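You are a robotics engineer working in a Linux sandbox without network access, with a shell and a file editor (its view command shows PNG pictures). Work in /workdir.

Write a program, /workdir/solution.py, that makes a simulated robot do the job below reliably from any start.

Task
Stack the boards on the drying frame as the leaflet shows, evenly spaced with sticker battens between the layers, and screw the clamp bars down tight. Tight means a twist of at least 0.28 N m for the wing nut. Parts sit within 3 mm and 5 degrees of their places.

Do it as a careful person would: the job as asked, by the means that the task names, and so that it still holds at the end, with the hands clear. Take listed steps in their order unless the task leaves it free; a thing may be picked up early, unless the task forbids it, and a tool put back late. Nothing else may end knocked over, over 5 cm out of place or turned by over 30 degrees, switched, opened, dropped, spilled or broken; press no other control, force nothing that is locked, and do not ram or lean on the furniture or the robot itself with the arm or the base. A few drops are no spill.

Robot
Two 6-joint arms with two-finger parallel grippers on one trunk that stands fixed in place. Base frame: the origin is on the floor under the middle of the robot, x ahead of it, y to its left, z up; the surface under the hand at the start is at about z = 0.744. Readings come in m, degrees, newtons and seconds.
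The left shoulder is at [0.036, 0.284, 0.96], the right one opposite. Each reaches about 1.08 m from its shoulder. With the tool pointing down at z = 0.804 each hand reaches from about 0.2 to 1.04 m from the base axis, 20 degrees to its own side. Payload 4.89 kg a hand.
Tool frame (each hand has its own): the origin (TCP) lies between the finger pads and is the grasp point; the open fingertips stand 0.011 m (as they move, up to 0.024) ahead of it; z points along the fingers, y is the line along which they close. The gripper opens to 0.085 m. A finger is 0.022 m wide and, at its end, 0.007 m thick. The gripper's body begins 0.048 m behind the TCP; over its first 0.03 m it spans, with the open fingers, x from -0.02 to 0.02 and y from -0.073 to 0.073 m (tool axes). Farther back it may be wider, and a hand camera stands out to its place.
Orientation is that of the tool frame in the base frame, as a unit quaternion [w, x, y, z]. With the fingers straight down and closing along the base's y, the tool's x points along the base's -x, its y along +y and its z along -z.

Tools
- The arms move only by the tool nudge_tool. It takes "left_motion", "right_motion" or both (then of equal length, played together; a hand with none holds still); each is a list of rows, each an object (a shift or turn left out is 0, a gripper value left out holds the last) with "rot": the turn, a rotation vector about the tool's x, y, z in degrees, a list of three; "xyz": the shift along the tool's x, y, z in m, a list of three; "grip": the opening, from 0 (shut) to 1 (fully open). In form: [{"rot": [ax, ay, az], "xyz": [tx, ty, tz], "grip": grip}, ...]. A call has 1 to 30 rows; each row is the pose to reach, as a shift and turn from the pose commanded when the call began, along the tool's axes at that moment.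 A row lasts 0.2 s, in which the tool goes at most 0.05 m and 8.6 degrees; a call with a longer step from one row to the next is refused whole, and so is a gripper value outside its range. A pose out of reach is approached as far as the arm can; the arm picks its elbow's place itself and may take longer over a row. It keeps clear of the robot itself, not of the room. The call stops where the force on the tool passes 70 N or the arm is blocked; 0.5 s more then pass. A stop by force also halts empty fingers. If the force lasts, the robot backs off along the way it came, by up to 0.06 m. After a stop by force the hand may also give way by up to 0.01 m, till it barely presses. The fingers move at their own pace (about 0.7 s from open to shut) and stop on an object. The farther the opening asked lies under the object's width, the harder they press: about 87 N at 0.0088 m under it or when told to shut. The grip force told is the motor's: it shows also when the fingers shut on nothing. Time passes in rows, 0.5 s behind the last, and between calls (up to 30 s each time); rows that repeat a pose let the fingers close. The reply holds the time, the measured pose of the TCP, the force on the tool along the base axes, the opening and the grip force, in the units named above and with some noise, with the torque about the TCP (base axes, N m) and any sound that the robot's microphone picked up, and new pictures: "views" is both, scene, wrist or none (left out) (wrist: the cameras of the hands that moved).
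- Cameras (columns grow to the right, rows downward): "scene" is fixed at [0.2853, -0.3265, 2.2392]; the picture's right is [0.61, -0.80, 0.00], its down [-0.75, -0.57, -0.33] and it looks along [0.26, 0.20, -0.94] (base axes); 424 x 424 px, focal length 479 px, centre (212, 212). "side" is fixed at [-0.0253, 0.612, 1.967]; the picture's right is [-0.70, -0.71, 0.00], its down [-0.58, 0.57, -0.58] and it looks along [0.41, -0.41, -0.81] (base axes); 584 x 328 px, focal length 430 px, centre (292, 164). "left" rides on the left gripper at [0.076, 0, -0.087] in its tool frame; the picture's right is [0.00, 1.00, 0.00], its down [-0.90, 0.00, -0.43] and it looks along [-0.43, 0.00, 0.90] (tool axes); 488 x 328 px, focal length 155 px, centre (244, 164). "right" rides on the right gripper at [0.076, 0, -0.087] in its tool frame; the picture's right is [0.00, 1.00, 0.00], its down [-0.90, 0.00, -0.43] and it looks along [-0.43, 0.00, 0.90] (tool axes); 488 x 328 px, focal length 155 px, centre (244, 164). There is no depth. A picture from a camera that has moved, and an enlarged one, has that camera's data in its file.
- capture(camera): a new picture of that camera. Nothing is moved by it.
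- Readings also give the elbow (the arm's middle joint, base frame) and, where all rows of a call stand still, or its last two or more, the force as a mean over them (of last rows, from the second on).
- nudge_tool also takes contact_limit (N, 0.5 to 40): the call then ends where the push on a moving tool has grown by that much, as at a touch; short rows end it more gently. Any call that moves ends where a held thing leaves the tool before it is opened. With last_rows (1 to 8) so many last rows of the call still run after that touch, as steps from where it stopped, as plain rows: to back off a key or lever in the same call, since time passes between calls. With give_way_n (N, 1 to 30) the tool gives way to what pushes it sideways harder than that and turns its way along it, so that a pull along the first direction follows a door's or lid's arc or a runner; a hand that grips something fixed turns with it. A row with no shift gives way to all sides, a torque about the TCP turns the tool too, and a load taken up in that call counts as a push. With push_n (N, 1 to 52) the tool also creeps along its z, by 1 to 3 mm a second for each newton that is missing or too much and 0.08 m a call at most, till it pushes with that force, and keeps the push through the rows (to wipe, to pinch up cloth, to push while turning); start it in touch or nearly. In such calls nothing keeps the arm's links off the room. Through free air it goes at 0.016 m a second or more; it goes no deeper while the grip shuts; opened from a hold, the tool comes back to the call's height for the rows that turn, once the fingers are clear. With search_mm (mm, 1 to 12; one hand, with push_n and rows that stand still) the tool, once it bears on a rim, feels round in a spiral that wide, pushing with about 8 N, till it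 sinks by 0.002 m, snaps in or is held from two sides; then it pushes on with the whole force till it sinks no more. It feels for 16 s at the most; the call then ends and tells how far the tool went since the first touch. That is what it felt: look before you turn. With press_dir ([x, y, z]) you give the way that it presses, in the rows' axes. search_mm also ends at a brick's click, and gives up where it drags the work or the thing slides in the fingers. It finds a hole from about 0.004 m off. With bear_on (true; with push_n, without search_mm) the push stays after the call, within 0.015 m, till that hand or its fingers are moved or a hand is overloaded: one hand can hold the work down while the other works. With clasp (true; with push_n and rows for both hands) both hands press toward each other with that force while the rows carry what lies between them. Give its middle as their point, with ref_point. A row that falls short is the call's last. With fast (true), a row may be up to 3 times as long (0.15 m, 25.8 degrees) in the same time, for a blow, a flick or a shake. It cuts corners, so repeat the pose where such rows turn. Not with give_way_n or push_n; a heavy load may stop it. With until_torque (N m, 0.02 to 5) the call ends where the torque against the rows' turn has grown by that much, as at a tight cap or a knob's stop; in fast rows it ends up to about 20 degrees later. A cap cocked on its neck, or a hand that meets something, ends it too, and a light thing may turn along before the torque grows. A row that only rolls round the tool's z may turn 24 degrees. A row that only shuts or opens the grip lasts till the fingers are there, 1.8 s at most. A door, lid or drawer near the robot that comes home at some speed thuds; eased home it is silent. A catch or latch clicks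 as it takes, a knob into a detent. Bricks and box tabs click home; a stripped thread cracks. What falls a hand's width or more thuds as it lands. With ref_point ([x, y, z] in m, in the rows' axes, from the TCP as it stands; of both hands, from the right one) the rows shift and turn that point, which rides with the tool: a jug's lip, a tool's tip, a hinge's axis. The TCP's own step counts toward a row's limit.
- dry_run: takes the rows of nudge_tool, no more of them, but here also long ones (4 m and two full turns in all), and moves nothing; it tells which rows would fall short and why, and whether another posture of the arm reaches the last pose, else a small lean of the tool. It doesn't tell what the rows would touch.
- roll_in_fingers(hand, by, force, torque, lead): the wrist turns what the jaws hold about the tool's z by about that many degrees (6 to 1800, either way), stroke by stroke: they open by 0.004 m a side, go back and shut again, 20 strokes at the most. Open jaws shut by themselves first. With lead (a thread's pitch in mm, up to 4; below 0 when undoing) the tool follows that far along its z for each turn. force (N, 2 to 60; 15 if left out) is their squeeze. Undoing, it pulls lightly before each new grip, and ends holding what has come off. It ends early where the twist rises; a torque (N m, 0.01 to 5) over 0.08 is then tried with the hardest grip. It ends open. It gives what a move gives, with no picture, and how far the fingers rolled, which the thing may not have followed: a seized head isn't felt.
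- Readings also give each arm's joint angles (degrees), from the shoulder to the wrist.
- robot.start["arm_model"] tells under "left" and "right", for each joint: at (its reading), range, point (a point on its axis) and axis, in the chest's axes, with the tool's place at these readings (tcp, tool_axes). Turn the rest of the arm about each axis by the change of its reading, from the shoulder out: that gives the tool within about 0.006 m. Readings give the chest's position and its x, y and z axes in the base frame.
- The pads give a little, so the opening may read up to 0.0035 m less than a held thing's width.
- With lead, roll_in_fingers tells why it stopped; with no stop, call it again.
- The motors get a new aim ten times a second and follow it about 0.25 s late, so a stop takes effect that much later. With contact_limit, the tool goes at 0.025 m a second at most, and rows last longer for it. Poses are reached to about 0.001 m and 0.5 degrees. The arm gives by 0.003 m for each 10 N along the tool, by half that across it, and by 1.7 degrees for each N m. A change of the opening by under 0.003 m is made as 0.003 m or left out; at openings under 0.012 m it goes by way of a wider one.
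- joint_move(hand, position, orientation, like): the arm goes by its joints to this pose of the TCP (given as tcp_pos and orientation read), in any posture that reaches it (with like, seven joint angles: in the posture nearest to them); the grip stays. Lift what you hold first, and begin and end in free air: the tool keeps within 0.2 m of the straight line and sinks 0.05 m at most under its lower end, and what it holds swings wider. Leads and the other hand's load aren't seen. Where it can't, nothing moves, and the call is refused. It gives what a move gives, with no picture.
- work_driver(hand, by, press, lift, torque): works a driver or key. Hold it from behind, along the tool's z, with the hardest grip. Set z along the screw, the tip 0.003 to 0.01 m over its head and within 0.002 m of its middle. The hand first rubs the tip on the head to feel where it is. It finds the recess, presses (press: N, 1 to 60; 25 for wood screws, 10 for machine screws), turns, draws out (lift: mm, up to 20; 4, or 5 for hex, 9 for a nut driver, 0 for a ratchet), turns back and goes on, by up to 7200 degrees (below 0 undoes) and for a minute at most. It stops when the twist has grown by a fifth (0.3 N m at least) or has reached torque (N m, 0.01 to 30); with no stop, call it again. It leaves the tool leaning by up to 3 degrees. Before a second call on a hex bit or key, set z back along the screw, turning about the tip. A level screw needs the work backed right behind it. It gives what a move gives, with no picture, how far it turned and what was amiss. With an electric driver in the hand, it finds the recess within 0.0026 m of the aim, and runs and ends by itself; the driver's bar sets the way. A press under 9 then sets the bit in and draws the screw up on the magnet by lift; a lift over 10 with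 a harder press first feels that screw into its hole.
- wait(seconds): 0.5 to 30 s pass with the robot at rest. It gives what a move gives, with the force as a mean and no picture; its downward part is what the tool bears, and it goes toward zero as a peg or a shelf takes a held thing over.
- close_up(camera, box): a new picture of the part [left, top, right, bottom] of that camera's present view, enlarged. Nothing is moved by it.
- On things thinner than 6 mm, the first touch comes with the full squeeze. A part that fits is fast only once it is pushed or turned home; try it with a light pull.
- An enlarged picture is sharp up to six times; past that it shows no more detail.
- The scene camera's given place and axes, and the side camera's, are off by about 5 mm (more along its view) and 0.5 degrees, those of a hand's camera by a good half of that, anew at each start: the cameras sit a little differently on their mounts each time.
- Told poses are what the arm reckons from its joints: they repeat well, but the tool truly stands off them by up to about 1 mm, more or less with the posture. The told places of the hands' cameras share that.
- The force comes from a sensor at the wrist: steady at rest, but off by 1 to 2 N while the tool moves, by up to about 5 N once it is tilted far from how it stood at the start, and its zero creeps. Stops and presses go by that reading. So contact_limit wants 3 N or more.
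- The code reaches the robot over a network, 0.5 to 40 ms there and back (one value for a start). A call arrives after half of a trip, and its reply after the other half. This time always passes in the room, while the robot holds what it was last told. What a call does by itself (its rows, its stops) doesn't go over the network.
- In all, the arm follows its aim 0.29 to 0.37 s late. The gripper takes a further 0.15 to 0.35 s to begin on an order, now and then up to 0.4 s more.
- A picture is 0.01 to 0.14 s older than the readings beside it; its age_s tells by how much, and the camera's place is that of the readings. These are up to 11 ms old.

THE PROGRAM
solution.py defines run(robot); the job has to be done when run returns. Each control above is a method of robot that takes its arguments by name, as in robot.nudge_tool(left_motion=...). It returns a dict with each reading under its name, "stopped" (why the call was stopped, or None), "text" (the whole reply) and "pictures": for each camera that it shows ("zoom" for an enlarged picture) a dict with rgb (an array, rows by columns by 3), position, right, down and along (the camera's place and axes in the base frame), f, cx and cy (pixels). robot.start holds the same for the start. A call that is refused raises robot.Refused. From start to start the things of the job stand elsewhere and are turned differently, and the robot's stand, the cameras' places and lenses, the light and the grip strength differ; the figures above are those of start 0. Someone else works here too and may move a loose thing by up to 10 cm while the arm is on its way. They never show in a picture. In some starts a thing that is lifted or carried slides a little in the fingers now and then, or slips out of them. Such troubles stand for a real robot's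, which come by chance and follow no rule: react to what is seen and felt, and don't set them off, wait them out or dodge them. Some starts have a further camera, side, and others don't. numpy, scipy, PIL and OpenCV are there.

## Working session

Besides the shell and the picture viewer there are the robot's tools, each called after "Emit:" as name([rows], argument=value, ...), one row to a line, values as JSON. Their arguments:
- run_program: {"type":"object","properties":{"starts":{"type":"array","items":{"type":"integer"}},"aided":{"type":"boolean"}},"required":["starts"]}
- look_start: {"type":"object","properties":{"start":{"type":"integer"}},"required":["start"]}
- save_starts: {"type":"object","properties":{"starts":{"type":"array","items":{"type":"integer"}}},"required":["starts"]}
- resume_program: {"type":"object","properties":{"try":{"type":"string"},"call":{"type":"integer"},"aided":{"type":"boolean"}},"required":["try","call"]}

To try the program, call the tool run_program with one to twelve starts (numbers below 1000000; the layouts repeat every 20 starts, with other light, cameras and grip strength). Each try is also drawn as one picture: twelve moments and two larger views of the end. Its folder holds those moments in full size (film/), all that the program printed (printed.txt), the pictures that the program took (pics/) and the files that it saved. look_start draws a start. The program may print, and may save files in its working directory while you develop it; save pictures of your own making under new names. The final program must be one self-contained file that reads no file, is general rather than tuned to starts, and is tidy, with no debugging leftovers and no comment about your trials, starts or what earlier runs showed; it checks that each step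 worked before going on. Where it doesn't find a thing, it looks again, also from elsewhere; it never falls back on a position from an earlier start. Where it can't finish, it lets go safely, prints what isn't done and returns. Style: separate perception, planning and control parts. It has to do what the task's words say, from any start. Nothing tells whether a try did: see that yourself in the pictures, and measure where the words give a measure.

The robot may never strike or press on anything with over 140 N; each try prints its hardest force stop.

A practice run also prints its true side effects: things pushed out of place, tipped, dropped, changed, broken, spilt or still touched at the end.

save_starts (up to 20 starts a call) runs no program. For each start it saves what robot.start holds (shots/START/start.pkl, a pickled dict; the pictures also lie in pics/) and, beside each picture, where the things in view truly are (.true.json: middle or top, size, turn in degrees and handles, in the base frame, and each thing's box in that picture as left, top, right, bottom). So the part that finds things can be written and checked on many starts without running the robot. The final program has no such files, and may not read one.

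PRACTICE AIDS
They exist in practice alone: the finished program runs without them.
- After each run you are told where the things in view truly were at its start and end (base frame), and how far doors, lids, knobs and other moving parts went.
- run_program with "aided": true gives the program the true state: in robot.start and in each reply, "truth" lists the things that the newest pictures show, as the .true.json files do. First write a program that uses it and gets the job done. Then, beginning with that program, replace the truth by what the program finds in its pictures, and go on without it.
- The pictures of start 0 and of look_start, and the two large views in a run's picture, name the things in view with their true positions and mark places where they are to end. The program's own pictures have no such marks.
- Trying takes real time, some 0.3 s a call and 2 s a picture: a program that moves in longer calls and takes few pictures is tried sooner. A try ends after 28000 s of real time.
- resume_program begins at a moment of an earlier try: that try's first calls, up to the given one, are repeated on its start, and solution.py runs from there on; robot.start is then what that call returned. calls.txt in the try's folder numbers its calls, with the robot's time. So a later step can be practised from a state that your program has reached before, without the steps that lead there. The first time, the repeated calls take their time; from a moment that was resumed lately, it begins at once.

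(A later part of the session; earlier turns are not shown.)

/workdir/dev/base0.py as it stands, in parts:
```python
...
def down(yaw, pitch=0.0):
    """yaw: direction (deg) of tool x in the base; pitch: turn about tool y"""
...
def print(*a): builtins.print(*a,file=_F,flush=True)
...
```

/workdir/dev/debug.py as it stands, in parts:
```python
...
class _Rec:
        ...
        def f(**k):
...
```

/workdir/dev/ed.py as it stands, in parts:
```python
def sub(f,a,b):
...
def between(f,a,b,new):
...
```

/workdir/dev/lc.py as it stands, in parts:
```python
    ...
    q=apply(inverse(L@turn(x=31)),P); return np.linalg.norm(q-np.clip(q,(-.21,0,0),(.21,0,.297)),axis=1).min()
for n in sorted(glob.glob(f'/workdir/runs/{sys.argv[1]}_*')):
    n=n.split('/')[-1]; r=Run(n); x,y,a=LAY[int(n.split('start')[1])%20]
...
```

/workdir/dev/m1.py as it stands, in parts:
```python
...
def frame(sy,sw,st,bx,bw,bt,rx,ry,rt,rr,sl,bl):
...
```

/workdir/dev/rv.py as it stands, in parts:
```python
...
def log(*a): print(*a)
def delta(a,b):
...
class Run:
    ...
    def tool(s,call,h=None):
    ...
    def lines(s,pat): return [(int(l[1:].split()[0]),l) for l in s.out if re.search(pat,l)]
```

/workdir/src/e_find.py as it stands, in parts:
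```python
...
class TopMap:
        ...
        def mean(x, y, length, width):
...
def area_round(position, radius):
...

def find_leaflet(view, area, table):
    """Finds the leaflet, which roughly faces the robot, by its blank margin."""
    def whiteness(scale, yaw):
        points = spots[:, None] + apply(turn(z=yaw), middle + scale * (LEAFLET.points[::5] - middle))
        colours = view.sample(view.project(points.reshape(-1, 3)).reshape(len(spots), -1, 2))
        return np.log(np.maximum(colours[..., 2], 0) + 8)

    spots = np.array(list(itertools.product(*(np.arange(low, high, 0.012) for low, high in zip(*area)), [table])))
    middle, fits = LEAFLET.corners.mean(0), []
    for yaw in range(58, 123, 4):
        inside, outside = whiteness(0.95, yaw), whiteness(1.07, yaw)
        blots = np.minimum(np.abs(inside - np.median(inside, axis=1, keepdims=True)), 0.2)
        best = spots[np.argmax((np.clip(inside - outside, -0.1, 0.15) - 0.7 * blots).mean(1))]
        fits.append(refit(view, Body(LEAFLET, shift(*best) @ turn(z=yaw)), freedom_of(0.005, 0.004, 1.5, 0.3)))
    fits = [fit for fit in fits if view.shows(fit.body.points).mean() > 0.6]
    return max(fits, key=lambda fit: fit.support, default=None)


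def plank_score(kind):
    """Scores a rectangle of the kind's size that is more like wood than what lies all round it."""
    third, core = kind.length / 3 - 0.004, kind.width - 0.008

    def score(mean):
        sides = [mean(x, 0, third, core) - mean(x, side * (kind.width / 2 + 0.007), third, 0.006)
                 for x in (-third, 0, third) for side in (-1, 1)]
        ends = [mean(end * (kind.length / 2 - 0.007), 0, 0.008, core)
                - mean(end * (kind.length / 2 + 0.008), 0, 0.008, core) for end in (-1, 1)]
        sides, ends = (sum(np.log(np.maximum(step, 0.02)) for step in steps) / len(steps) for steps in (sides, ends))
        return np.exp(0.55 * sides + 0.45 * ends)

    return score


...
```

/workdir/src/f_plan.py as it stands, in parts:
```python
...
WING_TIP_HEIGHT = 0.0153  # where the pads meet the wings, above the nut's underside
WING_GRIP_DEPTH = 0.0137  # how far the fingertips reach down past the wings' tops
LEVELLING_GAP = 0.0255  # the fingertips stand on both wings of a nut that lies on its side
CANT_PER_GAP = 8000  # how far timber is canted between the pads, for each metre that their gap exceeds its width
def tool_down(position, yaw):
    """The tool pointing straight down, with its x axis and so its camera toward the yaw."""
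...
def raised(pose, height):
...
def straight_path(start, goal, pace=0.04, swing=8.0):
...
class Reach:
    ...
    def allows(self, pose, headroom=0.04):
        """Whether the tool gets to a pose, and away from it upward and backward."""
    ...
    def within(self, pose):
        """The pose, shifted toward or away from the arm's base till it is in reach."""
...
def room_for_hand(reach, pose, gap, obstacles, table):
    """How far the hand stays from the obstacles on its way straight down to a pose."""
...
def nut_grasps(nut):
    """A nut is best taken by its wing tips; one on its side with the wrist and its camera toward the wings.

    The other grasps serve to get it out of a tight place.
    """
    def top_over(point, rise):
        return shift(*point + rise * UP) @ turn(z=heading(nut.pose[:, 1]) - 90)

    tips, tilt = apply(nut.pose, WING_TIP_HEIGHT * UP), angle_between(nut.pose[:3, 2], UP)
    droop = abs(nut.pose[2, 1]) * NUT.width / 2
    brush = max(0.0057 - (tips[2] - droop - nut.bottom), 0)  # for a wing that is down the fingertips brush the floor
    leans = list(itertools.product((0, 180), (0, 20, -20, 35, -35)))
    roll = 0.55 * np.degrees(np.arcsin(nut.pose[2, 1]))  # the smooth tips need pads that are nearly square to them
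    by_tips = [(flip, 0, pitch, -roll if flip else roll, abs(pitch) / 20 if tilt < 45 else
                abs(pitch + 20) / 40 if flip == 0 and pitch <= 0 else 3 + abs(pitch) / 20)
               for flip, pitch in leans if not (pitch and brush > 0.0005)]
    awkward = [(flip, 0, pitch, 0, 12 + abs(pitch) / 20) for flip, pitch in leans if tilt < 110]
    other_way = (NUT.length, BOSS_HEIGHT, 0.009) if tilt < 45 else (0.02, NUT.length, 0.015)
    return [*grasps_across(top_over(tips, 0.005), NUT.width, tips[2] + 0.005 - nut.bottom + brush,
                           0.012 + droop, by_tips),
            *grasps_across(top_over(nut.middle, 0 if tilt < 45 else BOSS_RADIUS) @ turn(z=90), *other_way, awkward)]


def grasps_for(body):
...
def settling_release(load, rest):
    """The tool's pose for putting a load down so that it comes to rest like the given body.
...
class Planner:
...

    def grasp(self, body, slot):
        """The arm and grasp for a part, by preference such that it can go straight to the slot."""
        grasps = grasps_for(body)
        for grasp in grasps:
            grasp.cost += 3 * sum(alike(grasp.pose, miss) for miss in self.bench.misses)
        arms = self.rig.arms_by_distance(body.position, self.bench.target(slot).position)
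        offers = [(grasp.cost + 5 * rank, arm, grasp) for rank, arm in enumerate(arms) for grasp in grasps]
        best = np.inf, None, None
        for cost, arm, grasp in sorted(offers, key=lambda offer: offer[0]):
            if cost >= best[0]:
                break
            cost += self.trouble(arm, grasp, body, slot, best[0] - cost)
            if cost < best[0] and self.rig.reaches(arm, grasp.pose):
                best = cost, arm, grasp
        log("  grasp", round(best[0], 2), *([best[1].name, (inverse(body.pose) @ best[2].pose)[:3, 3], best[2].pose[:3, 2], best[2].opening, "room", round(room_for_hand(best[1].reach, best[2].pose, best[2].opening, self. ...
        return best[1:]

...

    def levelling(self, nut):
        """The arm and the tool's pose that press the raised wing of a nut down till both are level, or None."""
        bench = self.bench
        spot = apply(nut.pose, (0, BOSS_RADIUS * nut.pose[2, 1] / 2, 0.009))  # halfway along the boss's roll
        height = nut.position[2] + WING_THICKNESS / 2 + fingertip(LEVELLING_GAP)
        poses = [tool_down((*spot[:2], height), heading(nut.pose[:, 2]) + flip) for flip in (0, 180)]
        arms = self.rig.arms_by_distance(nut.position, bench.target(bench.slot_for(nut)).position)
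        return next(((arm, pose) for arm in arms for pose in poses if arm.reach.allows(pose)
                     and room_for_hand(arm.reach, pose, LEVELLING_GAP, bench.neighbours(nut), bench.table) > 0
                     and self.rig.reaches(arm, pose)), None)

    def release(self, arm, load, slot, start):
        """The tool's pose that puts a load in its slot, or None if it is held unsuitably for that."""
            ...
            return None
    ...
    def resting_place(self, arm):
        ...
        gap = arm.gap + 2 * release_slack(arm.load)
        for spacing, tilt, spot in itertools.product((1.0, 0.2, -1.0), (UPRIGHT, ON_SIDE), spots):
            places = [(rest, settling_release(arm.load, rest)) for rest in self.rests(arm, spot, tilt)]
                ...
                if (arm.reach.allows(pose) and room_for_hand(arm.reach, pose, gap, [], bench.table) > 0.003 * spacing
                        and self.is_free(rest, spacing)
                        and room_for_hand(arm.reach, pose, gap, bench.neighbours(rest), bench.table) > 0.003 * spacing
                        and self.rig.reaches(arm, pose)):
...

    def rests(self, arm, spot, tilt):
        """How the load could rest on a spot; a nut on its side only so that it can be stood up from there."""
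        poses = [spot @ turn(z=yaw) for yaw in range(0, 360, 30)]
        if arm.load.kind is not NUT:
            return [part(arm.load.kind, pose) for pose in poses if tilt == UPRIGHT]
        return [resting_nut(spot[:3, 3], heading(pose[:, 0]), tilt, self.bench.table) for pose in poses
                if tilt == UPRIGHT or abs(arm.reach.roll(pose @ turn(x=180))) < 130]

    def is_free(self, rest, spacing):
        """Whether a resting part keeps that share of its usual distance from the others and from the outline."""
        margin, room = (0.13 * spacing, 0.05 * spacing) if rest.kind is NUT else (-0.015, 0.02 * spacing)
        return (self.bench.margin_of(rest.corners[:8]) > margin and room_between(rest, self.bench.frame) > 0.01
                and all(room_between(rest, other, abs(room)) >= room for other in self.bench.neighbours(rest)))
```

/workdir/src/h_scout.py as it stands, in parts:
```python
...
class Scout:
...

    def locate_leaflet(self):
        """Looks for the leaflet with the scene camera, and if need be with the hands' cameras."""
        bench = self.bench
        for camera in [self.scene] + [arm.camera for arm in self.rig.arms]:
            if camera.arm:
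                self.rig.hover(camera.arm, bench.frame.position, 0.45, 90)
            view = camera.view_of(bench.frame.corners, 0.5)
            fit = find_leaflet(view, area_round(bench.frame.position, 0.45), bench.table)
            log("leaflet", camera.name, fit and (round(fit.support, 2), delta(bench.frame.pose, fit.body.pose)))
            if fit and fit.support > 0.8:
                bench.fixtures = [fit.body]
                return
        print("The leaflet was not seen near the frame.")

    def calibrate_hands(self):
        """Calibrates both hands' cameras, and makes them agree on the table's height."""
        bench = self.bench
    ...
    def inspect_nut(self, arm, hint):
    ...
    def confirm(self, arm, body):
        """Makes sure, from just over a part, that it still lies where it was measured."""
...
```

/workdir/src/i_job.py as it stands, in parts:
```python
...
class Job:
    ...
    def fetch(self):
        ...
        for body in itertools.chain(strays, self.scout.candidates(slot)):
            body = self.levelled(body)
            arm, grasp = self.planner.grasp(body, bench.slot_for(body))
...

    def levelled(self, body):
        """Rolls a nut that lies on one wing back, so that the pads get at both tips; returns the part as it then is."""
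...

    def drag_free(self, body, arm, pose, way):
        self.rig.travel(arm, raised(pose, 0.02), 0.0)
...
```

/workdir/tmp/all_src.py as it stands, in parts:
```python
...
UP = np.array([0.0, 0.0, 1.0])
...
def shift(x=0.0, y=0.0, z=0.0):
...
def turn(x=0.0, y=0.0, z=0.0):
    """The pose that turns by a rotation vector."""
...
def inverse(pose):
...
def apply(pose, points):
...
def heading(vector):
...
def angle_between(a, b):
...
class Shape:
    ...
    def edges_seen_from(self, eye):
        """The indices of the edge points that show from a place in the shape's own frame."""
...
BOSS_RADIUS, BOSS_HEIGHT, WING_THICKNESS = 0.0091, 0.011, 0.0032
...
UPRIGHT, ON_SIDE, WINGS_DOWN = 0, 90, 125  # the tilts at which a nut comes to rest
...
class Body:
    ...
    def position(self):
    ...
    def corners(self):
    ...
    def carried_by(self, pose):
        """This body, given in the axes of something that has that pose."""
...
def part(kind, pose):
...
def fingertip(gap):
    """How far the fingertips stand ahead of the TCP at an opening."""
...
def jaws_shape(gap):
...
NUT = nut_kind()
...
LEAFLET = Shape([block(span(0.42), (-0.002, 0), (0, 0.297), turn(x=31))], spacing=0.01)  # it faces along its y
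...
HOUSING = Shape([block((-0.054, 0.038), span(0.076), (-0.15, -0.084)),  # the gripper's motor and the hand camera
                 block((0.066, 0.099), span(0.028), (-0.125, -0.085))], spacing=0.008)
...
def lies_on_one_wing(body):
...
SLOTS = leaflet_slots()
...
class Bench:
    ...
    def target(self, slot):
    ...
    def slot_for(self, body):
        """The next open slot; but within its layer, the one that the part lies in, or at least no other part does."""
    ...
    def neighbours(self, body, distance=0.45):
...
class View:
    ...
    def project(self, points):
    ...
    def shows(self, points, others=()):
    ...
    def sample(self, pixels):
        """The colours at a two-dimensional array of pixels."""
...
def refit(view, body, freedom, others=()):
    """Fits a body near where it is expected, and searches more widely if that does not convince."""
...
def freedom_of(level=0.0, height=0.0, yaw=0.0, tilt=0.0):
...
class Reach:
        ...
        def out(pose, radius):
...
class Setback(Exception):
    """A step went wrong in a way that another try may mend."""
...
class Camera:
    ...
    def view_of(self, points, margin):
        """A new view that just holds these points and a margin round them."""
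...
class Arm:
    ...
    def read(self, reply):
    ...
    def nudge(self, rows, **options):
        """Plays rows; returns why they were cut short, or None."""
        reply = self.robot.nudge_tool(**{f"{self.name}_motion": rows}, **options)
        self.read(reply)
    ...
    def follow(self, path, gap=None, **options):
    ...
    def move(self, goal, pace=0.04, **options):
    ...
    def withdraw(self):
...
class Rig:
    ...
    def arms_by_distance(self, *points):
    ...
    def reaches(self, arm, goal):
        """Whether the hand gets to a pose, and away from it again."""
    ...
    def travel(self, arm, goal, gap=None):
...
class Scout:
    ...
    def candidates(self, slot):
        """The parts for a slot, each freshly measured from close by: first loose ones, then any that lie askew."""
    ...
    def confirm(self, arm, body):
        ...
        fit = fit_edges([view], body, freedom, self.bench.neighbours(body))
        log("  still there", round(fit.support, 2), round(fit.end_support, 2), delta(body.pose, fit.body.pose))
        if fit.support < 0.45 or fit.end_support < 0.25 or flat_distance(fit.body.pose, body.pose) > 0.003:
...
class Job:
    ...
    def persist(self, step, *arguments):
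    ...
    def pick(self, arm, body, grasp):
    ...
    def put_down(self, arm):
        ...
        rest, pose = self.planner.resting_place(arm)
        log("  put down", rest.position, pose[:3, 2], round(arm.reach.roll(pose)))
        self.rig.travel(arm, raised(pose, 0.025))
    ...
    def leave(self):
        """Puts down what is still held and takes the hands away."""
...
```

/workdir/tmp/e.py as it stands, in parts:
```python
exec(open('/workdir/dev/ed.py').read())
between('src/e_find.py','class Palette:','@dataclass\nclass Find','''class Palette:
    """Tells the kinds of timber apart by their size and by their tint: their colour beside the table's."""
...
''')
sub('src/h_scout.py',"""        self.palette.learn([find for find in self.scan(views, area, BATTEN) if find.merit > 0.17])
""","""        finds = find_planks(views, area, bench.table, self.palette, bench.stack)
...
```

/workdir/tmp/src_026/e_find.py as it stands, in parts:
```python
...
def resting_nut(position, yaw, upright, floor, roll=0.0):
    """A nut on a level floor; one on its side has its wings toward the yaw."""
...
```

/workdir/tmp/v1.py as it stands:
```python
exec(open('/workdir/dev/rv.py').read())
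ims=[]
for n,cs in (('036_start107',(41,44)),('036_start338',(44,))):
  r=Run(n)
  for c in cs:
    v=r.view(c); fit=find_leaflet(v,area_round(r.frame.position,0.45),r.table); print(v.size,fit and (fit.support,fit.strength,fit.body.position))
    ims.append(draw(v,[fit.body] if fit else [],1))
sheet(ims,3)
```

View /workdir/tmp/a.png

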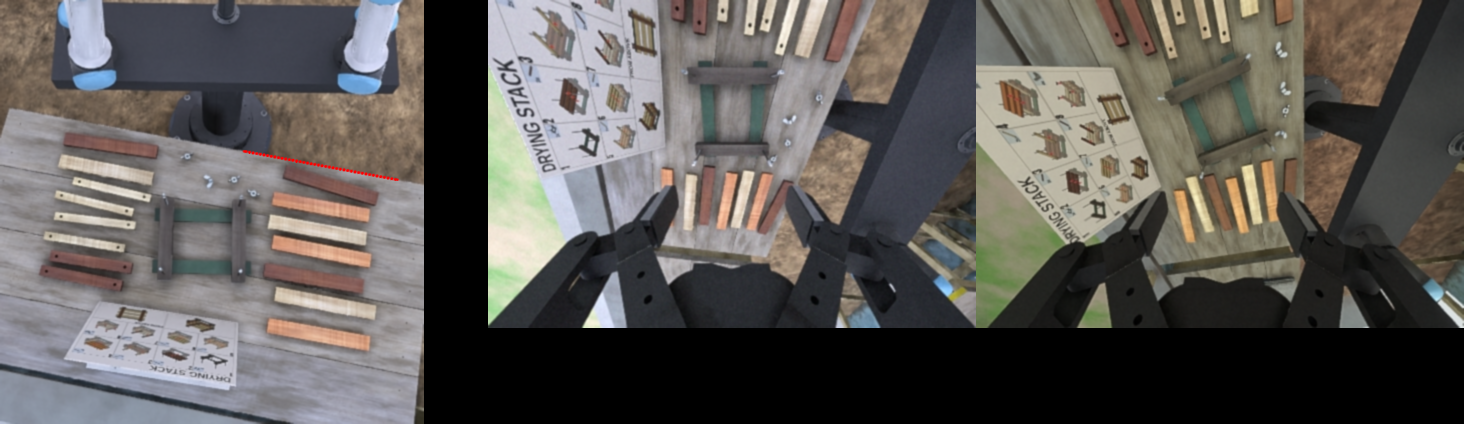

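```bash
cd /workdir && cat > dev/s20.py <<'E'
exec(open('/workdir/dev/rv.py').read())
for n in sorted(glob.glob(f'/workdir/runs/{sys.argv[1]}_*')):
    n=n.split('/')[-1]; r=Run(n)
    nuts=r.lines(r'  nut \(')
    for c,l in r.lines('still there'):
        prev=[x for x in nuts if x[0]<c]
        if not prev or c-prev[-1][0]>7: continue
        a=[np.array(x.replace(',',' ').split(),float) for x in re.findall(r'array\(\[([-\d\., e]+)\]',prev[-1][1])]
        if (abs(a[1][1])<0.1)!=(len(sys.argv)>2) or abs(a[1][2])>0.2: continue
        k=next((i for i in range(c,c+7) if r.R[i][0]=='nudge_tool' and [list(v[0]) for kk,v in r.R[i][1].items() if 'motion' in kk]==[['grip']]),None)
        if k is None or any(c<x<=k for x,_ in r.lines('LEVEL')): continue
        h=[kk for kk in r.R[k][1] if 'motion' in kk][0][:-7]
        P,g=r.tool(k+1,h); P0,g0=r.tool(k,h)
        low=Body(jaws_shape(0.042),P0).bottom-r.table
        nx=[re.sub(' +',' ',l2)[l2.index(']')+1:][:70] for x,l2 in r.lines('load|SETBACK') if k<x<k+5][:1]
        drop=any(k<x<k+14 for x,_ in r.lines('DROPPED'))
        print(n[-3:],k+1,'roll',round(np.degrees(np.arcsin(abs(P[2,1])))),'low',round(low*1e3,1),'F',r.R[k-1][2][f'{h}_contact_force'][2],r.R[k][2][f'{h}_contact_force'][2],'gap',round(g0*1e3),round(g*1e3,1),'DROP' if drop else '',nx)
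E
python3 dev/s20.py '03[456]'
```

```text
306 729 roll 11 low -2.0 F 2.4 6.6 gap 56 42.0  [' load 0.9 0.95 [ 0.4 -0.2 -1.4]mm [-1.18 -0.08 4.22]deg gap 0.042']
306 815 roll 0 low 4.4 F 0.9 0.8 gap 34 19.6  [' load 0.97 1.0 [0.6 0.3 1. ]mm [-0.83 1.65 -3.71]deg gap 0.0196']
306 841 roll 0 low 4.6 F 0.8 0.6 gap 34 19.9  [' load 0.93 1.0 [1.6 0. 1.5]mm [-0.89 -0.59 -1.89]deg gap 0.0199']
306 864 roll 11 low -2.0 F 2.3 6.8 gap 57 42.0  [' load 0.9 0.96 [ 0.5 -0.4 -1.2]mm [-0.45 -0.23 4.93]deg gap 0.042']
313 552 roll 11 low -1.2 F 0.9 3.9 gap 57 41.9  [' load 0.98 1.0 [ 0.4 0.1 -0. ]mm [ 0.26 0.08 -2.28]deg gap 0.0419']
317 745 roll 11 low -1.3 F 0.6 3.1 gap 56 42.0  [' load 0.99 1.0 [-0.1 -0.2 -0.3]mm [-0.92 -0.06 3. ]deg gap 0.042']
318 699 roll 11 low -1.3 F 1.8 3.8 gap 56 42.0  [' load 1.0 1.0 [0.2 0.3 0.3]mm [ 0.68 -0.08 -2.8 ]deg gap 0.042']
322 551 roll 10 low -0.5 F 2.2 4.9 gap 56 36.4  [' SETBACK the fingers did not close on the wing nut [ 0.5862 -0.2939 0.']
322 564 roll 10 low -0.5 F 1.2 3.5 gap 56 42.0 DROP [' load 0.94 0.93 [ 0.2 0.3 -0.2]mm [ 1.23 -0.17 -2.26]deg gap 0.042']
324 642 roll 11 low -1.6 F -0.4 12.0 gap 56 35.3  [' SETBACK the fingers did not close on the wing nut [ 0.5039 -0.273 0.7']
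324 655 roll 11 low -1.6 F 0.3 1.8 gap 56 41.8  [' load 0.91 0.89 [ 0.3 -0.5 -0.2]mm [-0.03 0.01 0.11]deg gap 0.0418']
324 678 roll 11 low -1.5 F -0.3 12.8 gap 57 34.7  [' SETBACK the fingers did not close on the wing nut [ 0.5038 -0.2735 0.']
324 781 roll 11 low -1.6 F -0.5 2.4 gap 56 41.8  [' load 0.96 1.0 [ 0.4 -0.3 0.5]mm [-1.45 -0.12 1.66]deg gap 0.0418']
326 604 roll 11 low -1.7 F 0.3 1.9 gap 56 41.9 DROP [' load 0.96 1.0 [ 0. 0. -0.4]mm [ 0.45 0.01 -0.92]deg gap 0.0419']
326 652 roll 11 low -1.5 F 0.6 14.1 gap 56 35.2  [' SETBACK the fingers did not close on the wing nut [ 0.4844 -0.3441 0.']
326 666 roll 11 low -1.5 F 0.5 13.9 gap 56 35.2  [' SETBACK the fingers did not close on the wing nut [ 0.4835 -0.3418 0.']
326 819 roll 11 low -1.6 F -0.7 13.5 gap 56 35.5  [' SETBACK the fingers did not close on the wing nut [ 0.4832 -0.3397 0.']
326 833 roll 11 low -1.6 F -0.8 13.8 gap 56 34.9  [' SETBACK the fingers did not close on the wing nut [ 0.483 -0.3374 0.7']
326 847 roll 11 low -1.6 F 1.0 4.4 gap 56 41.9  [' load 0.96 1.0 [ 0.1 0.3 -0.5]mm [ 1.57 -0.34 -0.66]deg gap 0.0419']
338 551 roll 11 low -1.5 F 1.0 13.7 gap 56 35.2  [' SETBACK the fingers did not close on the wing nut [ 0.637 -0.3711 0.7']
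338 564 roll 11 low -1.5 F 0.5 13.8 gap 56 35.2  [' SETBACK the fingers did not close on the wing nut [ 0.6385 -0.3736 0.']
338 744 roll 11 low -1.5 F 2.4 4.6 gap 57 42.0  [' load 0.95 0.94 [ 0.2 0.1 -0.3]mm [-0.33 0.11 1.93]deg gap 0.042']
338 834 roll 11 low -1.6 F 1.8 3.7 gap 56 42.0 DROP [' load 0.99 1.0 [ 0.3 0.1 -0.5]mm [-1.43 -0.27 1.41]deg gap 0.042']
338 859 roll 11 low -1.5 F 1.1 10.2 gap 56 34.8  [' SETBACK the fingers did not close on the wing nut [ 0.6766 -0.3558 0.']
338 873 roll 11 low -1.3 F 0.5 10.9 gap 56 35.2  [' SETBACK the fingers did not close on the wing nut [ 0.676 -0.3534 0.7']
338 890 roll 11 low -1.4 F 0.8 2.8 gap 56 42.0 DROP [' load 0.96 0.96 [ 1. 0.1 -0.6]mm [-0.53 -0.01 0.93]deg gap 0.042']
338 908 roll 11 low -1.4 F 3.4 12.3 gap 56 35.2  [' SETBACK the fingers did not close on the wing nut [ 0.681 -0.355 0.76']
338 926 roll 11 low -1.5 F 1.3 5.0 gap 56 42.0  [' load 0.96 1.0 [ 0.1 -0.7 0.1]mm [-0.2 0.26 0.96]deg gap 0.042']
338 953 roll 11 low -1.5 F 1.7 13.9 gap 56 35.2  [' SETBACK the fingers did not close on the wing nut [ 0.6459 -0.3661 0.']
338 970 roll 11 low -1.5 F 1.8 11.7 gap 56 35.6  [' SETBACK the fingers did not close on the wing nut [ 0.648 -0.3644 0.7']
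338 987 roll 11 low -1.6 F 2.5 13.6 gap 56 35.2  [' SETBACK the fingers did not close on the wing nut [ 0.6505 -0.3627 0.']
338 1004 roll 11 low -1.3 F -0.6 2.3 gap 56 42.0  [' load 0.96 0.98 [ 0.1 -0.2 -0.7]mm [-0.4 -0.44 0.28]deg gap 0.042']
338 1031 roll 11 low -1.7 F 1.2 10.5 gap 56 34.8  [' SETBACK the fingers did not close on the wing nut [ 0.6503 -0.3641 0.']
338 1048 roll 11 low -1.4 F 0.5 10.0 gap 56 34.3  [' SETBACK the fingers did not close on the wing nut [ 0.654 -0.3625 0.7']
107 136 roll 0 low 4.0 F 0.0 3.0 gap 34 12.0  [' SETBACK the fingers did not close on the wing nut [ 0.4202 -0.0673 0.']
107 176 roll 11 low -1.2 F 0.3 3.3 gap 56 42.0  [' load 0.98 1.0 [ 0.2 -0.6 -0.3]mm [-0.75 0.03 1.67]deg gap 0.042']
107 263 roll 0 low 5.5 F 1.1 1.0 gap 34 19.9  [' load 0.96 1.0 [0.4 0.1 1.1]mm [ 0.67 -0.41 0.15]deg gap 0.0199']
107 287 roll 0 low 6.6 F 5.3 6.4 gap 34 19.6  [' load 1.0 1.0 [ 2.1 -0.3 1.4]mm [-2.88 1.65 -2.35]deg gap 0.0196']
107 401 roll 11 low -1.2 F 3.6 1.7 gap 56 36.5  [' SETBACK the fingers did not close on the wing nut [ 0.4217 -0.0328 0.']
107 503 roll 11 low -1.2 F 3.3 3.8 gap 56 42.0  [' load 0.97 0.98 [ 0.5 -0.3 -0. ]mm [-0.23 -0.22 2.48]deg gap 0.042']
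311 112 roll 11 low -1.4 F 1.5 2.3 gap 56 42.1  [' load 0.93 0.96 [ 0.2 0.4 -1. ]mm [ 0.32 1.07 -2.42]deg gap 0.0421']
311 167 roll 11 low -1.5 F -0.4 1.9 gap 56 42.1  [' load 0.95 1.0 [ 0.1 0.5 -0.8]mm [ 0.66 0.87 -2.53]deg gap 0.0421']
311 222 roll 11 low -1.3 F 0.0 2.0 gap 56 42.1  [' load 0.94 0.96 [ 0.2 0.7 -0.8]mm [ 0.76 -0.1 -2.62]deg gap 0.0421']
311 277 roll 11 low -1.4 F -0.2 3.3 gap 56 42.5  [' load 0.91 0.96 [ 0.5 0.7 -0.4]mm [ 1.46 0.16 -3.42]deg gap 0.0425']
```

```bash
cd /workdir && cat > dev/pd.py <<'E'
# nut put-downs: lean of the tool, last load check, and how the nut was found next
exec(open('/workdir/dev/rv.py').read())
def arrs(l): return [np.array(x.replace(',',' ').split(),float) for x in re.findall(r'\[([-\d\., e]+)\]',l)]
rows=[]
for n in sorted(glob.glob(f'/workdir/runs/{sys.argv[1]}_*')):
    n=n.split('/')[-1]; out=open(f'/workdir/runs/{n}/out.txt').read().split('\n')
    for i,l in enumerate(out):
        if '  put down' not in l: continue
        slot=[x for x in out[:i] if 'SLOT' in x or 'BEFORE' in x]
        if not slot or ('nut' not in slot[-1] and 'BEFORE' not in slot[-1]): continue
        pos,z=arrs(l)[:2]; j=next((j for j in range(i,min(i+8,len(out))) if '  down' in out[j]),None)
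        if j is None: continue
        nx=next((x for x in out[j:] if '  nut (' in x and np.linalg.norm(arrs(x)[0][:2]-pos[:2])<0.06),None)
        if not nx: continue
        a=arrs(nx)[1]; st='U' if a[2]>0.9 else 'W' if a[2]<-0.3 else 'S20' if abs(a[1])>0.1 else 'S0'
        g=max(k for k in range(i) if '  grasp' in out[k])
        loads=[arrs(x)[:2] for x in out[g:j] if '  load' in x]
        rows.append((round(np.degrees(np.arccos(-z[2]))),st,n[-3:],l.split()[0][1:],' '.join(f'{a[1][1]:.0f}/{a[1][2]:.0f}' for a in loads),arrs(out[j])[2][2],np.round(np.linalg.norm(arrs(nx)[0][:2]-pos[:2])*1e3)))
from collections import Counter
print(sorted(Counter((r[0]//3*3,r[1]) for r in rows).items()))
for r in sorted(rows):
    if r[1]!='U' and r[0]>44: print(*r)
E
python3 dev/pd.py '03[0-5]'
```

```text
Traceback (most recent call last):
  File "/workdir/dev/pd.py", line 18, in <module>
    rows.append((round(np.degrees(np.arccos(-z[2]))),st,n[-3:],l.split()[0][1:],' '.join(f'{a[1][1]:.0f}/{a[1][2]:.0f}' for a in loads),arrs(out[j])[2][2],np.round(np.linalg.norm(arrs(nx)[0][:2]-pos[:2])*1e3)))
                                                                                                                                        ~~~~~~~~~~~~^^^
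IndexError: list index out of range
```

```bash
cd /workdir && sed -i 's/arrs(out\[j\])\[2\]\[2\]/arrs(out[j])[-1][2]/' dev/pd.py && python3 dev/pd.py '03[2-5]'
```

```text
[((0, 'S0'), 1), ((0, 'S20'), 3), ((6, 'S20'), 1), ((9, 'S20'), 2), ((15, 'S20'), 1), ((18, 'S20'), 5), ((18, 'U'), 2), ((30, 'S20'), 1), ((33, 'S20'), 5), ((48, 'U'), 1), ((51, 'U'), 42), ((60, 'S0'), 1), ((60, 'U'), 21)]
60 S0 306 634 -0/1 0/0 -0/-1 -1.2 2.0
```

```bash
cd /workdir && cat > tmp/e1.py <<'E'
exec(open('/workdir/dev/ed.py').read())
between('src/e_find.py','def find_leaflet(','def plank_score(','''def find_leaflet(view, area, table):
    """Finds the leaflet, which roughly faces the robot, by its blank margin."""
    def margin(scale, yaw):
        points = spots[:, None] + apply(turn(z=yaw), middle + scale * (LEAFLET.points[::5] - middle))
        return view.project(points.reshape(-1, 3)).reshape(len(spots), -1, 2)

    def is_in_view(body):
        edges = LEAFLET.edges_seen_from(apply(inverse(body.pose), view.eye))
        return view.shows(body.points[edges]).sum() > 0.4 * len(LEAFLET.points)

    spots = np.array(list(itertools.product(*(np.arange(low, high, 0.012) for low, high in zip(*area)), [table])))
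    middle, fits = LEAFLET.corners.mean(0), []
    for yaw in range(58, 123, 4):
        inside, outside = (np.log(np.maximum(view.sample(margin(scale, yaw))[..., 2], 0) + 8) for scale in (0.95, 1.07))
        blots = np.minimum(np.abs(inside - np.median(inside, axis=1, keepdims=True)), 0.2)
        cut_off = (np.abs(margin(1, yaw) / view.size - 0.5) > 0.5).any(2)
        best = spots[np.argmax((np.clip(inside - outside, -0.1, 0.15) - 0.7 * blots - 0.2 * cut_off).mean(1))]
        fits.append(refit(view, Body(LEAFLET, shift(*best) @ turn(z=yaw)), freedom_of(0.005, 0.004, 1.5, 0.3)))
    return max((fit for fit in fits if is_in_view(fit.body)), key=lambda fit: fit.support, default=None)


''')
between('src/h_scout.py','    def locate_leaflet(','    def calibrate_hands(','''    def locate_leaflet(self):
        """Looks for the leaflet with the scene camera, and if need be with the hands' cameras."""
        bench = self.bench
        for camera in [self.scene] + [arm.camera for arm in self.rig.arms]:
            if camera.arm:
                outward = tool_down(bench.frame.position + (0.12, 0, 0.45), 180) @ turn(y=-25)
                self.rig.travel(camera.arm, camera.arm.reach.within(outward))
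            view = camera.view_of(bench.frame.corners, 0.5)
            fit = find_leaflet(view, area_round(bench.frame.position, 0.45), bench.table)
            log("leaflet", camera.name, fit and (round(fit.support, 2), delta(bench.frame.pose, fit.body.pose)))
            if fit and fit.support > 0.8:
                bench.fixtures = [fit.body]
                return
        print("The leaflet was not seen near the frame.")

''')
sub('src/f_plan.py','LEVELLING_GAP = 0.0255','TIPPING_GAP = 0.0255')
between('src/f_plan.py','    def levelling(','    def release(','''    def tipping(self, nut):
        """How to press a nut that lies on one wing over onto the tops of both: the arm and two poses, or None.

        In the first pose the wings are level; from there the fingertips follow them forward and down.
        """
        bench = self.bench
        spot = apply(nut.pose, (0, BOSS_RADIUS * nut.pose[2, 1] / 2, 0.028))  # halfway along the boss's roll
        spot[2] = nut.position[2] + WING_THICKNESS / 2 + fingertip(TIPPING_GAP)
        for arm, flip in itertools.product(self.arms_for(nut), (0, 180)):
            level = tool_down(spot, heading(nut.pose[:, 2]) + flip)
            tipped = shift(*0.0045 * (nut.pose[:3, 2] - UP)) @ level
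            if (arm.reach.allows(tipped) and self.rig.reaches(arm, level)
                    and room_for_hand(arm.reach, tipped, TIPPING_GAP, bench.neighbours(nut), bench.table) > 0):
                return arm, level, tipped
        return None

''')
sub('src/f_plan.py','''    def grasp(self, body, slot):
''','''    def arms_for(self, body):
        """The arms, of which the first is the nearer to a part and to the slot that is next for it."""
        slots = [self.bench.slot_for(body)] if self.bench.open_slots else []
        return self.rig.arms_by_distance(body.position, *(self.bench.target(slot).position for slot in slots))

    def grasp(self, body, slot):
''')
sub('src/f_plan.py','''        arms = self.rig.arms_by_distance(body.position, self.bench.target(slot).position)
        offers = [(grasp.cost + 5 * rank, arm, grasp) for rank, arm in enumerate(arms) for grasp in grasps]
''','''        offers = [(grasp.cost + 5 * rank, arm, grasp)
                  for rank, arm in enumerate(self.arms_for(body)) for grasp in grasps]
''')
between('src/f_plan.py','''    tips, tilt = apply(nut.pose, WING_TIP''','''    awkward = [''','''    tips, tilt = apply(nut.pose, WING_TIP_HEIGHT * UP), angle_between(nut.pose[:3, 2], UP)
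    droop = abs(nut.pose[2, 1]) * NUT.width / 2
    brush = max(0.006 - (tips[2] - droop - nut.bottom), 0)  # for a wing that is down the fingertips brush the floor
    leans = list(itertools.product((0, 180), (0, 20, -20, 35, -35)))
    roll = 0.55 * np.degrees(np.arcsin(nut.pose[2, 1]))  # the smooth tips need pads that are nearly square to them
    if tilt < 45:
        by_tips = [(flip, 0, pitch, 0, abs(pitch) / 20) for flip, pitch in leans]
    elif tilt < 110:
        by_tips = [(flip, 0, pitch, -roll if flip else roll,
                    abs(pitch + 20) / 40 if flip == 0 and pitch <= 0 else 3 + abs(pitch) / 20)
                   for flip, pitch in leans if not (pitch and brush)]
    else:
        by_tips = [(0, -0.0055, -35, 0, 0), (0, 0, 0, 0, 3), (180, 0, 0, 0, 3)]  # leaning, only the pads' corners reach
''')
sub('src/f_plan.py','(UPRIGHT, ON_SIDE), spots):','(UPRIGHT, WINGS_DOWN, ON_SIDE), spots):')
sub('src/f_plan.py','''                        and self.is_free(rest, spacing)
''','''                        and self.is_free(rest, spacing) and (tilt == UPRIGHT or spacing < 0 or self.lies_handily(rest))
''')
between('src/f_plan.py','''    def rests(self''','''    def is_free(''','''    def rests(self, arm, spot, tilt):
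        """How the load could rest on a spot."""
        poses = [spot @ turn(z=yaw) for yaw in range(0, 360, 30)]
        if arm.load.kind is not NUT:
            return [part(arm.load.kind, pose) for pose in poses if tilt == UPRIGHT]
        return [resting_nut(spot[:3, 3], heading(pose[:, 0]), tilt, self.bench.table) for pose in poses]

    def lies_handily(self, body):
        """Whether a part could be taken with its best grasp."""
        reach, grasp = self.arms_for(body)[0].reach, min(grasps_for(body), key=lambda grasp: grasp.cost)
        return (reach.allows(grasp.pose, 0.08) and abs(reach.roll(grasp.pose)) < 140 and
                room_for_hand(reach, grasp.pose, grasp.opening, self.bench.neighbours(body), self.bench.table) > 0.001)

''')
sub('src/i_job.py','body = self.levelled(body)','body = self.tip_over(body) if lies_on_one_wing(body) and body in bench.loose else body')
between('src/i_job.py','    def levelled(','    def drag_free(','''    def tip_over(self, nut):
        """Presses a nut over till the pads can get at both wing tips; returns the nut as it then lies."""
        plan = self.planner.tipping(nut)
        if not plan:
            return nut
        arm, level, tipped = plan
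        self.rig.travel(arm, raised(level, 0.03), TIPPING_GAP)
        self.scout.confirm(arm, nut)
        arm.move(raised(level, 0.01), pace=0.007)
        arm.follow(straight_path(arm.aim, level, 0.0015) + straight_path(level, tipped, 0.001), contact_limit=3)
        log("  TIPPED", delta(tipped, arm.pose), arm.force)
        arm.withdraw()
        nut = self.scout.inspect_nut(arm, nut)
        if not nut:
            raise Setback("the wing nut was lost from sight")
        return nut

''')
E
python3 tmp/e1.py
cat > tmp/w1.py <<'E'
exec(open('/workdir/dev/rv.py').read())
for tilt in (125,90):
  nut=resting_nut(np.array([0.5,-0.3,0]),0,tilt,0.744)
  for g in sorted(nut_grasps(nut),key=lambda g:g.cost)[:4]:
    load=nut.carried_by(inverse(g.pose)); t=apply(load.pose,WING_TIP_HEIGHT*UP)
    P=settling_release(load,resting_nut(np.array([0.5,-0.3,0]),0,0,0.744)); f=lambda s,P:round((Body(s,P).bottom-0.744)*1e3,1)
    print(tilt,g.cost,g.opening,'x',round(t[0]*1e3,1),'end',round((fingertip(g.width)-t[2])*1e3,1),'jaws',f(jaws_shape(0.042),g.pose),'hous',f(HOUSING,g.pose),'| lean',round(angle_between(P[:3,2],-UP)),f(jaws_shape(0.042),P),f(jaws_shape(0.058),P),f(HOUSING,P))
E
python3 tmp/w1.py
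```

```text
125 0 0.0562 x 6.8 end 1.9 jaws 1.0 hous 38.3 | lean 60 1.4 2.9 16.7
125 0.8 0.0492 x 6.8 end 1.9 jaws 1.0 hous 38.3 | lean 60 1.4 2.9 16.7
125 3 0.0562 x 0.0 end 4.0 jaws 1.0 hous 107.2 | lean 94 -9.5 -9.5 -48.4
125 3 0.0562 x -0.0 end 4.0 jaws 1.0 hous 107.2 | lean 94 -9.5 -9.5 -91.4
90 0.0 0.0562 x 0.6 end 3.8 jaws 2.0 hous 72.6 | lean 51 6.0 7.9 38.9
90 0.375 0.0562 x 1.5 end 2.0 jaws 2.0 hous 39.3 | lean 45 6.4 8.6 52.0
90 0.5 0.0562 x 0.0 end 7.0 jaws 2.1 hous 108.3 | lean 60 4.8 6.2 20.0
90 0.8 0.0492 x 0.6 end 3.8 jaws 2.0 hous 72.6 | lean 51 6.0 7.9 38.9
```

```bash
cd /workdir && cat > tmp/e1.py <<'E'
exec(open('/workdir/dev/ed.py').read())
sub('src/f_plan.py','by_tips = [(flip, 0, pitch, -roll if flip else roll,','by_tips = [(flip, 0.0001 * pitch, pitch, -roll if flip else roll,')
E
python3 tmp/e1.py; python3 tmp/w1.py | tail -4; cat > dev/lev.py <<'E'


def _run(robot):
    job=Job(robot); b=job.bench; job.persist(job.scout.survey)
    arm=job.rig.arms[0]; job.rig.travel(arm,arm.reach.within(tool_down(b.frame.position + (0.12, 0, 0.45), 180) @ turn(y=-25)))
    fit=find_leaflet(arm.camera.view_of(b.frame.corners,0.5),area_round(b.frame.position,0.45),b.table)
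    log('leaflet by hand',fit and (round(fit.support,2),delta(b.frame.pose,fit.body.pose)))
    rests=job.planner.rests; n=[0]
    job.planner.rests=lambda arm,spot,tilt: rests(arm,spot,tilt) if tilt==ON_SIDE or n[0]%3==0 else []
    def step():
        for body in itertools.islice(job.scout.candidates(SLOTS[-1]),4):
            log('BEFORE',body.pose[2,:3])
            if body.pose[2,2]>0.9: continue
            if lies_on_one_wing(body):
                body=job.tip_over(body)
                log('AFTER',body.pose[2,:3])
            arm,grasp=job.planner.grasp(body,SLOTS[-1])
            if grasp:
                job.pick(arm,body,grasp); n[0]+=1; job.put_down(arm); return True
    try:
        for _ in range(10):
            if not job.persist(step): break
    except GiveUp: pass
    job.planner.rests=rests
    job.leave()
E
dev/build.sh dev/lev.py; python3 -c "
exec(open('/workdir/dev/off.py').read())
print((tool_down((0,0,0),180)@turn(y=-25))[:3,2])"; python3 tmp/v1.py; python3 tmp/lf6.py
```

```text
90 0.0 0.0562 x 2.4 end 4.4 jaws 2.0 hous 72.6 | lean 51 4.1 6.0 37.0
90 0.375 0.0562 x 4.4 end 4.1 jaws 2.0 hous 39.3 | lean 45 3.0 5.1 48.5
90 0.5 0.0562 x 0.0 end 7.0 jaws 2.1 hous 108.3 | lean 60 4.8 6.2 20.0
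90 0.8 0.0492 x 2.4 end 4.4 jaws 2.0 hous 72.6 | lean 51 4.1 6.0 37.0
[ 0.423  0.    -0.906]
[424 424] (np.float64(0.9270833631356558), np.float32(0.6188402), array([ 0.867, -0.17 ,  0.746]))
[488 328] (np.float64(0.4258146380762691), np.float32(0.40880883), array([0.56 , 0.041, 0.73 ]))
[488 328] (np.float64(0.575125420605485), np.float32(0.42489788), array([0.518, 0.021, 0.732]))
[[ 26.      0.784   0.01    6.974]
 [  8.      0.662   0.182   9.029]
 [109.      0.874   0.004  11.152]
 [ 13.      0.978   0.026   4.405]
 [113.      0.838   0.014   5.08 ]
 [ 57.      0.664   0.014   5.538]
 [ 39.      0.995   0.023   2.071]]
[39.5    0.997  0.006  5.916]
```

Emit:
run_program(starts=[324,338,107,326])

```text
start 324: the program ran to its end; ended at 843 s after 395 calls; force stops 0; side effects: none; picture: runs/037_start324/film.png
truly, at the start (base frame, m): drying frame middle [0.692, -0.032, 0.814], turned -105.0 degrees; dark board middle [0.53, 0.344, 0.743], turned -102.0 degrees; dark board middle [0.849, 0.293, 0.743], turned -102.0 degrees; dark board middle [0.388, -0.359, 0.743], turned -100.0 degrees; sticker batten middle [0.54, -0.325, 0.741], turned -104.0 degrees; sticker batten middle [0.589, -0.377, 0.741], turned -104.0 degrees; orange board middle [0.619, 0.339, 0.743], turned -108.0 degrees; orange board middle [0.762, 0.283, 0.743], turned -110.0 degrees; orange board middle [0.953, 0.12, 0.743], turned -104.0 degrees; sticker batten middle [0.642, -0.352, 0.741], turned -101.0 degrees; sticker batten middle [0.685, -0.368, 0.741], turned -103.0 degrees; pale board middle [0.688, 0.309, 0.743], turned -102.0 degrees; pale board middle [0.91, 0.264, 0.743], turned -102.0 degrees; pale board middle [0.485, -0.318, 0.743], turned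 -103.0 degrees; clamp bar middle [0.743, -0.421, 0.745], turned -110.0 degrees; clamp bar middle [0.879, -0.429, 0.745], turned -91.0 degrees
truly, at the end (base frame, m): drying frame middle [0.692, -0.032, 0.814], turned -105.0 degrees; dark board middle [0.53, 0.344, 0.743], turned -102.0 degrees; dark board middle [0.849, 0.293, 0.743], turned -102.0 degrees; dark board middle [0.388, -0.359, 0.743], turned -100.0 degrees; sticker batten middle [0.54, -0.325, 0.741], turned -104.0 degrees; sticker batten middle [0.589, -0.377, 0.741], turned -104.0 degrees; orange board middle [0.619, 0.339, 0.743], turned -108.0 degrees; orange board middle [0.762, 0.283, 0.743], turned -110.0 degrees; orange board middle [0.953, 0.12, 0.743], turned -104.0 degrees; sticker batten middle [0.642, -0.352, 0.741], turned -101.0 degrees; sticker batten middle [0.685, -0.368, 0.741], turned -103.0 degrees; pale board middle [0.688, 0.309, 0.743], turned -102.0 degrees; pale board middle [0.91, 0.264, 0.743], turned -102.0 degrees; pale board middle [0.485, -0.318, 0.743], turned -103.0 degrees; clamp bar middle [0.743, -0.421, 0.745], turned -110.0 degrees; clamp bar middle [0.879, -0.429, 0.745], turned -91.0 degrees

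start 338: the program ran to its end; ended at 534 s after 256 calls; force stops 0; side effects: none; picture: runs/037_start338/film.png
truly, at the start (base frame, m): drying frame middle [0.668, -0.065, 0.811], turned -68.0 degrees; dark board middle [0.387, 0.234, 0.74], turned -81.0 degrees; dark board middle [0.673, 0.298, 0.74], turned -74.0 degrees; dark board middle [0.54, -0.449, 0.74], turned -76.0 degrees; sticker batten middle [0.685, -0.383, 0.738], turned -77.0 degrees; sticker batten middle [0.736, -0.392, 0.738], turned -77.0 degrees; orange board middle [0.463, 0.237, 0.74], turned -76.0 degrees; orange board middle [0.592, 0.311, 0.74], turned -76.0 degrees; orange board middle [0.824, 0.373, 0.74], turned -85.0 degrees; sticker batten middle [0.798, -0.423, 0.738], turned -79.0 degrees; sticker batten middle [0.831, -0.347, 0.738], turned -77.0 degrees; pale board middle [0.535, 0.254, 0.74], turned -76.0 degrees; pale board middle [0.751, 0.305, 0.74], turned -77.0 degrees; pale board middle [0.631, -0.462, 0.74], turned -76.0 degrees; clamp bar middle [0.902, -0.355, 0.742], turned -72.0 degrees; clamp bar middle [0.97, -0.376, 0.742], turned -75.0 degrees
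truly, at the end (base frame, m): drying frame middle [0.668, -0.065, 0.811], turned -68.0 degrees; dark board middle [0.387, 0.234, 0.74], turned -81.0 degrees; dark board middle [0.673, 0.298, 0.74], turned -74.0 degrees; dark board middle [0.54, -0.449, 0.74], turned -76.0 degrees; sticker batten middle [0.685, -0.383, 0.738], turned -77.0 degrees; sticker batten middle [0.736, -0.392, 0.738], turned -77.0 degrees; orange board middle [0.463, 0.237, 0.74], turned -76.0 degrees; orange board middle [0.592, 0.311, 0.74], turned -76.0 degrees; orange board middle [0.824, 0.373, 0.74], turned -85.0 degrees; sticker batten middle [0.798, -0.423, 0.738], turned -79.0 degrees; sticker batten middle [0.831, -0.347, 0.738], turned -77.0 degrees; pale board middle [0.535, 0.254, 0.74], turned -76.0 degrees; pale board middle [0.751, 0.305, 0.74], turned -77.0 degrees; pale board middle [0.631, -0.462, 0.74], turned -76.0 degrees; clamp bar middle [0.902, -0.355, 0.742], turned -72.0 degrees; clamp bar middle [0.97, -0.376, 0.742], turned -75.0 degrees

start 107: the program ran to its end; ended at 332 s after 134 calls; force stops 0; side effects: none; picture: runs/037_start107/film.png
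truly, at the start (base frame, m): drying frame middle [0.662, -0.065, 0.811], turned -90.0 degrees; dark board middle [0.48, 0.334, 0.74], turned -107.0 degrees; dark board middle [0.771, 0.271, 0.74], turned -99.0 degrees; dark board middle [0.358, -0.363, 0.74], turned -98.0 degrees; sticker batten middle [0.504, -0.351, 0.738], turned -103.0 degrees; sticker batten middle [0.549, -0.403, 0.738], turned -103.0 degrees; orange board middle [0.551, 0.3, 0.74], turned -100.0 degrees; orange board middle [0.69, 0.297, 0.74], turned -100.0 degrees; orange board middle [0.936, 0.28, 0.74], turned -99.0 degrees; sticker batten middle [0.604, -0.398, 0.738], turned -96.0 degrees; sticker batten middle [0.671, -0.425, 0.738], turned -99.0 degrees; pale board middle [0.624, 0.287, 0.74], turned -100.0 degrees; pale board middle [0.846, 0.303, 0.74], turned -100.0 degrees; pale board middle [0.44, -0.372, 0.74], turned -101.0 degrees; clamp bar middle [0.732, -0.4, 0.742], turned -98.0 degrees; clamp bar middle [0.781, -0.427, 0.742], turned -100.0 degrees
truly, at the end (base frame, m): drying frame middle [0.662, -0.065, 0.811], turned -90.0 degrees; dark board middle [0.48, 0.334, 0.74], turned -107.0 degrees; dark board middle [0.771, 0.271, 0.74], turned -99.0 degrees; dark board middle [0.358, -0.363, 0.74], turned -98.0 degrees; sticker batten middle [0.504, -0.351, 0.738], turned -103.0 degrees; sticker batten middle [0.549, -0.403, 0.738], turned -103.0 degrees; orange board middle [0.551, 0.3, 0.74], turned -100.0 degrees; orange board middle [0.69, 0.297, 0.74], turned -100.0 degrees; orange board middle [0.936, 0.28, 0.74], turned -99.0 degrees; sticker batten middle [0.604, -0.398, 0.738], turned -96.0 degrees; sticker batten middle [0.671, -0.425, 0.738], turned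 -99.0 degrees; pale board middle [0.624, 0.287, 0.74], turned -100.0 degrees; pale board middle [0.846, 0.303, 0.74], turned -100.0 degrees; pale board middle [0.44, -0.372, 0.74], turned -101.0 degrees; clamp bar middle [0.732, -0.4, 0.742], turned -98.0 degrees; clamp bar middle [0.781, -0.427, 0.742], turned -100.0 degrees
Setback: the wing nut slipped out of the fingers

start 326: the program ran to its end; ended at 385 s after 181 calls; force stops 0; side effects: none; picture: runs/037_start326/film.png
truly, at the start (base frame, m): drying frame middle [0.491, -0.078, 0.828], turned -94.0 degrees; dark board middle [0.28, 0.268, 0.757], turned -96.0 degrees; dark board middle [0.565, 0.319, 0.757], turned 89.0 degrees; dark board middle [0.28, -0.435, 0.757], turned 89.0 degrees; sticker batten middle [0.416, -0.378, 0.755], turned -95.0 degrees; sticker batten middle [0.469, -0.438, 0.755], turned -94.0 degrees; orange board middle [0.357, 0.309, 0.757], turned -89.0 degrees; orange board middle [0.503, 0.28, 0.757], turned -91.0 degrees; orange board middle [0.726, 0.28, 0.757], turned -97.0 degrees; sticker batten middle [0.526, -0.404, 0.755], turned -91.0 degrees; sticker batten middle [0.574, -0.396, 0.755], turned -91.0 degrees; pale board middle [0.443, 0.31, 0.757], turned -92.0 degrees; pale board middle [0.642, 0.281, 0.757], turned -95.0 degrees; pale board middle [0.354, -0.408, 0.757], turned -92.0 degrees; clamp bar middle [0.635, -0.408, 0.759], turned -95.0 degrees; clamp bar middle [0.698, -0.398, 0.759], turned -91.0 degrees
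truly, at the end (base frame, m): drying frame middle [0.491, -0.078, 0.828], turned -94.0 degrees; dark board middle [0.28, 0.268, 0.757], turned -96.0 degrees; dark board middle [0.565, 0.319, 0.757], turned 89.0 degrees; dark board middle [0.28, -0.435, 0.757], turned 89.0 degrees; sticker batten middle [0.414, -0.378, 0.755], turned -95.0 degrees; sticker batten middle [0.469, -0.438, 0.755], turned -94.0 degrees; orange board middle [0.357, 0.309, 0.757], turned -89.0 degrees; orange board middle [0.503, 0.28, 0.757], turned -91.0 degrees; orange board middle [0.726, 0.28, 0.757], turned -97.0 degrees; sticker batten middle [0.526, -0.404, 0.755], turned -91.0 degrees; sticker batten middle [0.574, -0.396, 0.755], turned -91.0 degrees; pale board middle [0.443, 0.31, 0.757], turned -92.0 degrees; pale board middle [0.642, 0.281, 0.757], turned -95.0 degrees; pale board middle [0.354, -0.408, 0.757], turned -92.0 degrees; clamp bar middle [0.635, -0.408, 0.759], turned -95.0 degrees; clamp bar middle [0.698, -0.398, 0.759], turned -91.0 degrees
Setback: the wing nut slipped out of the fingers
Setback: the fingers met something beside the wing nut
```

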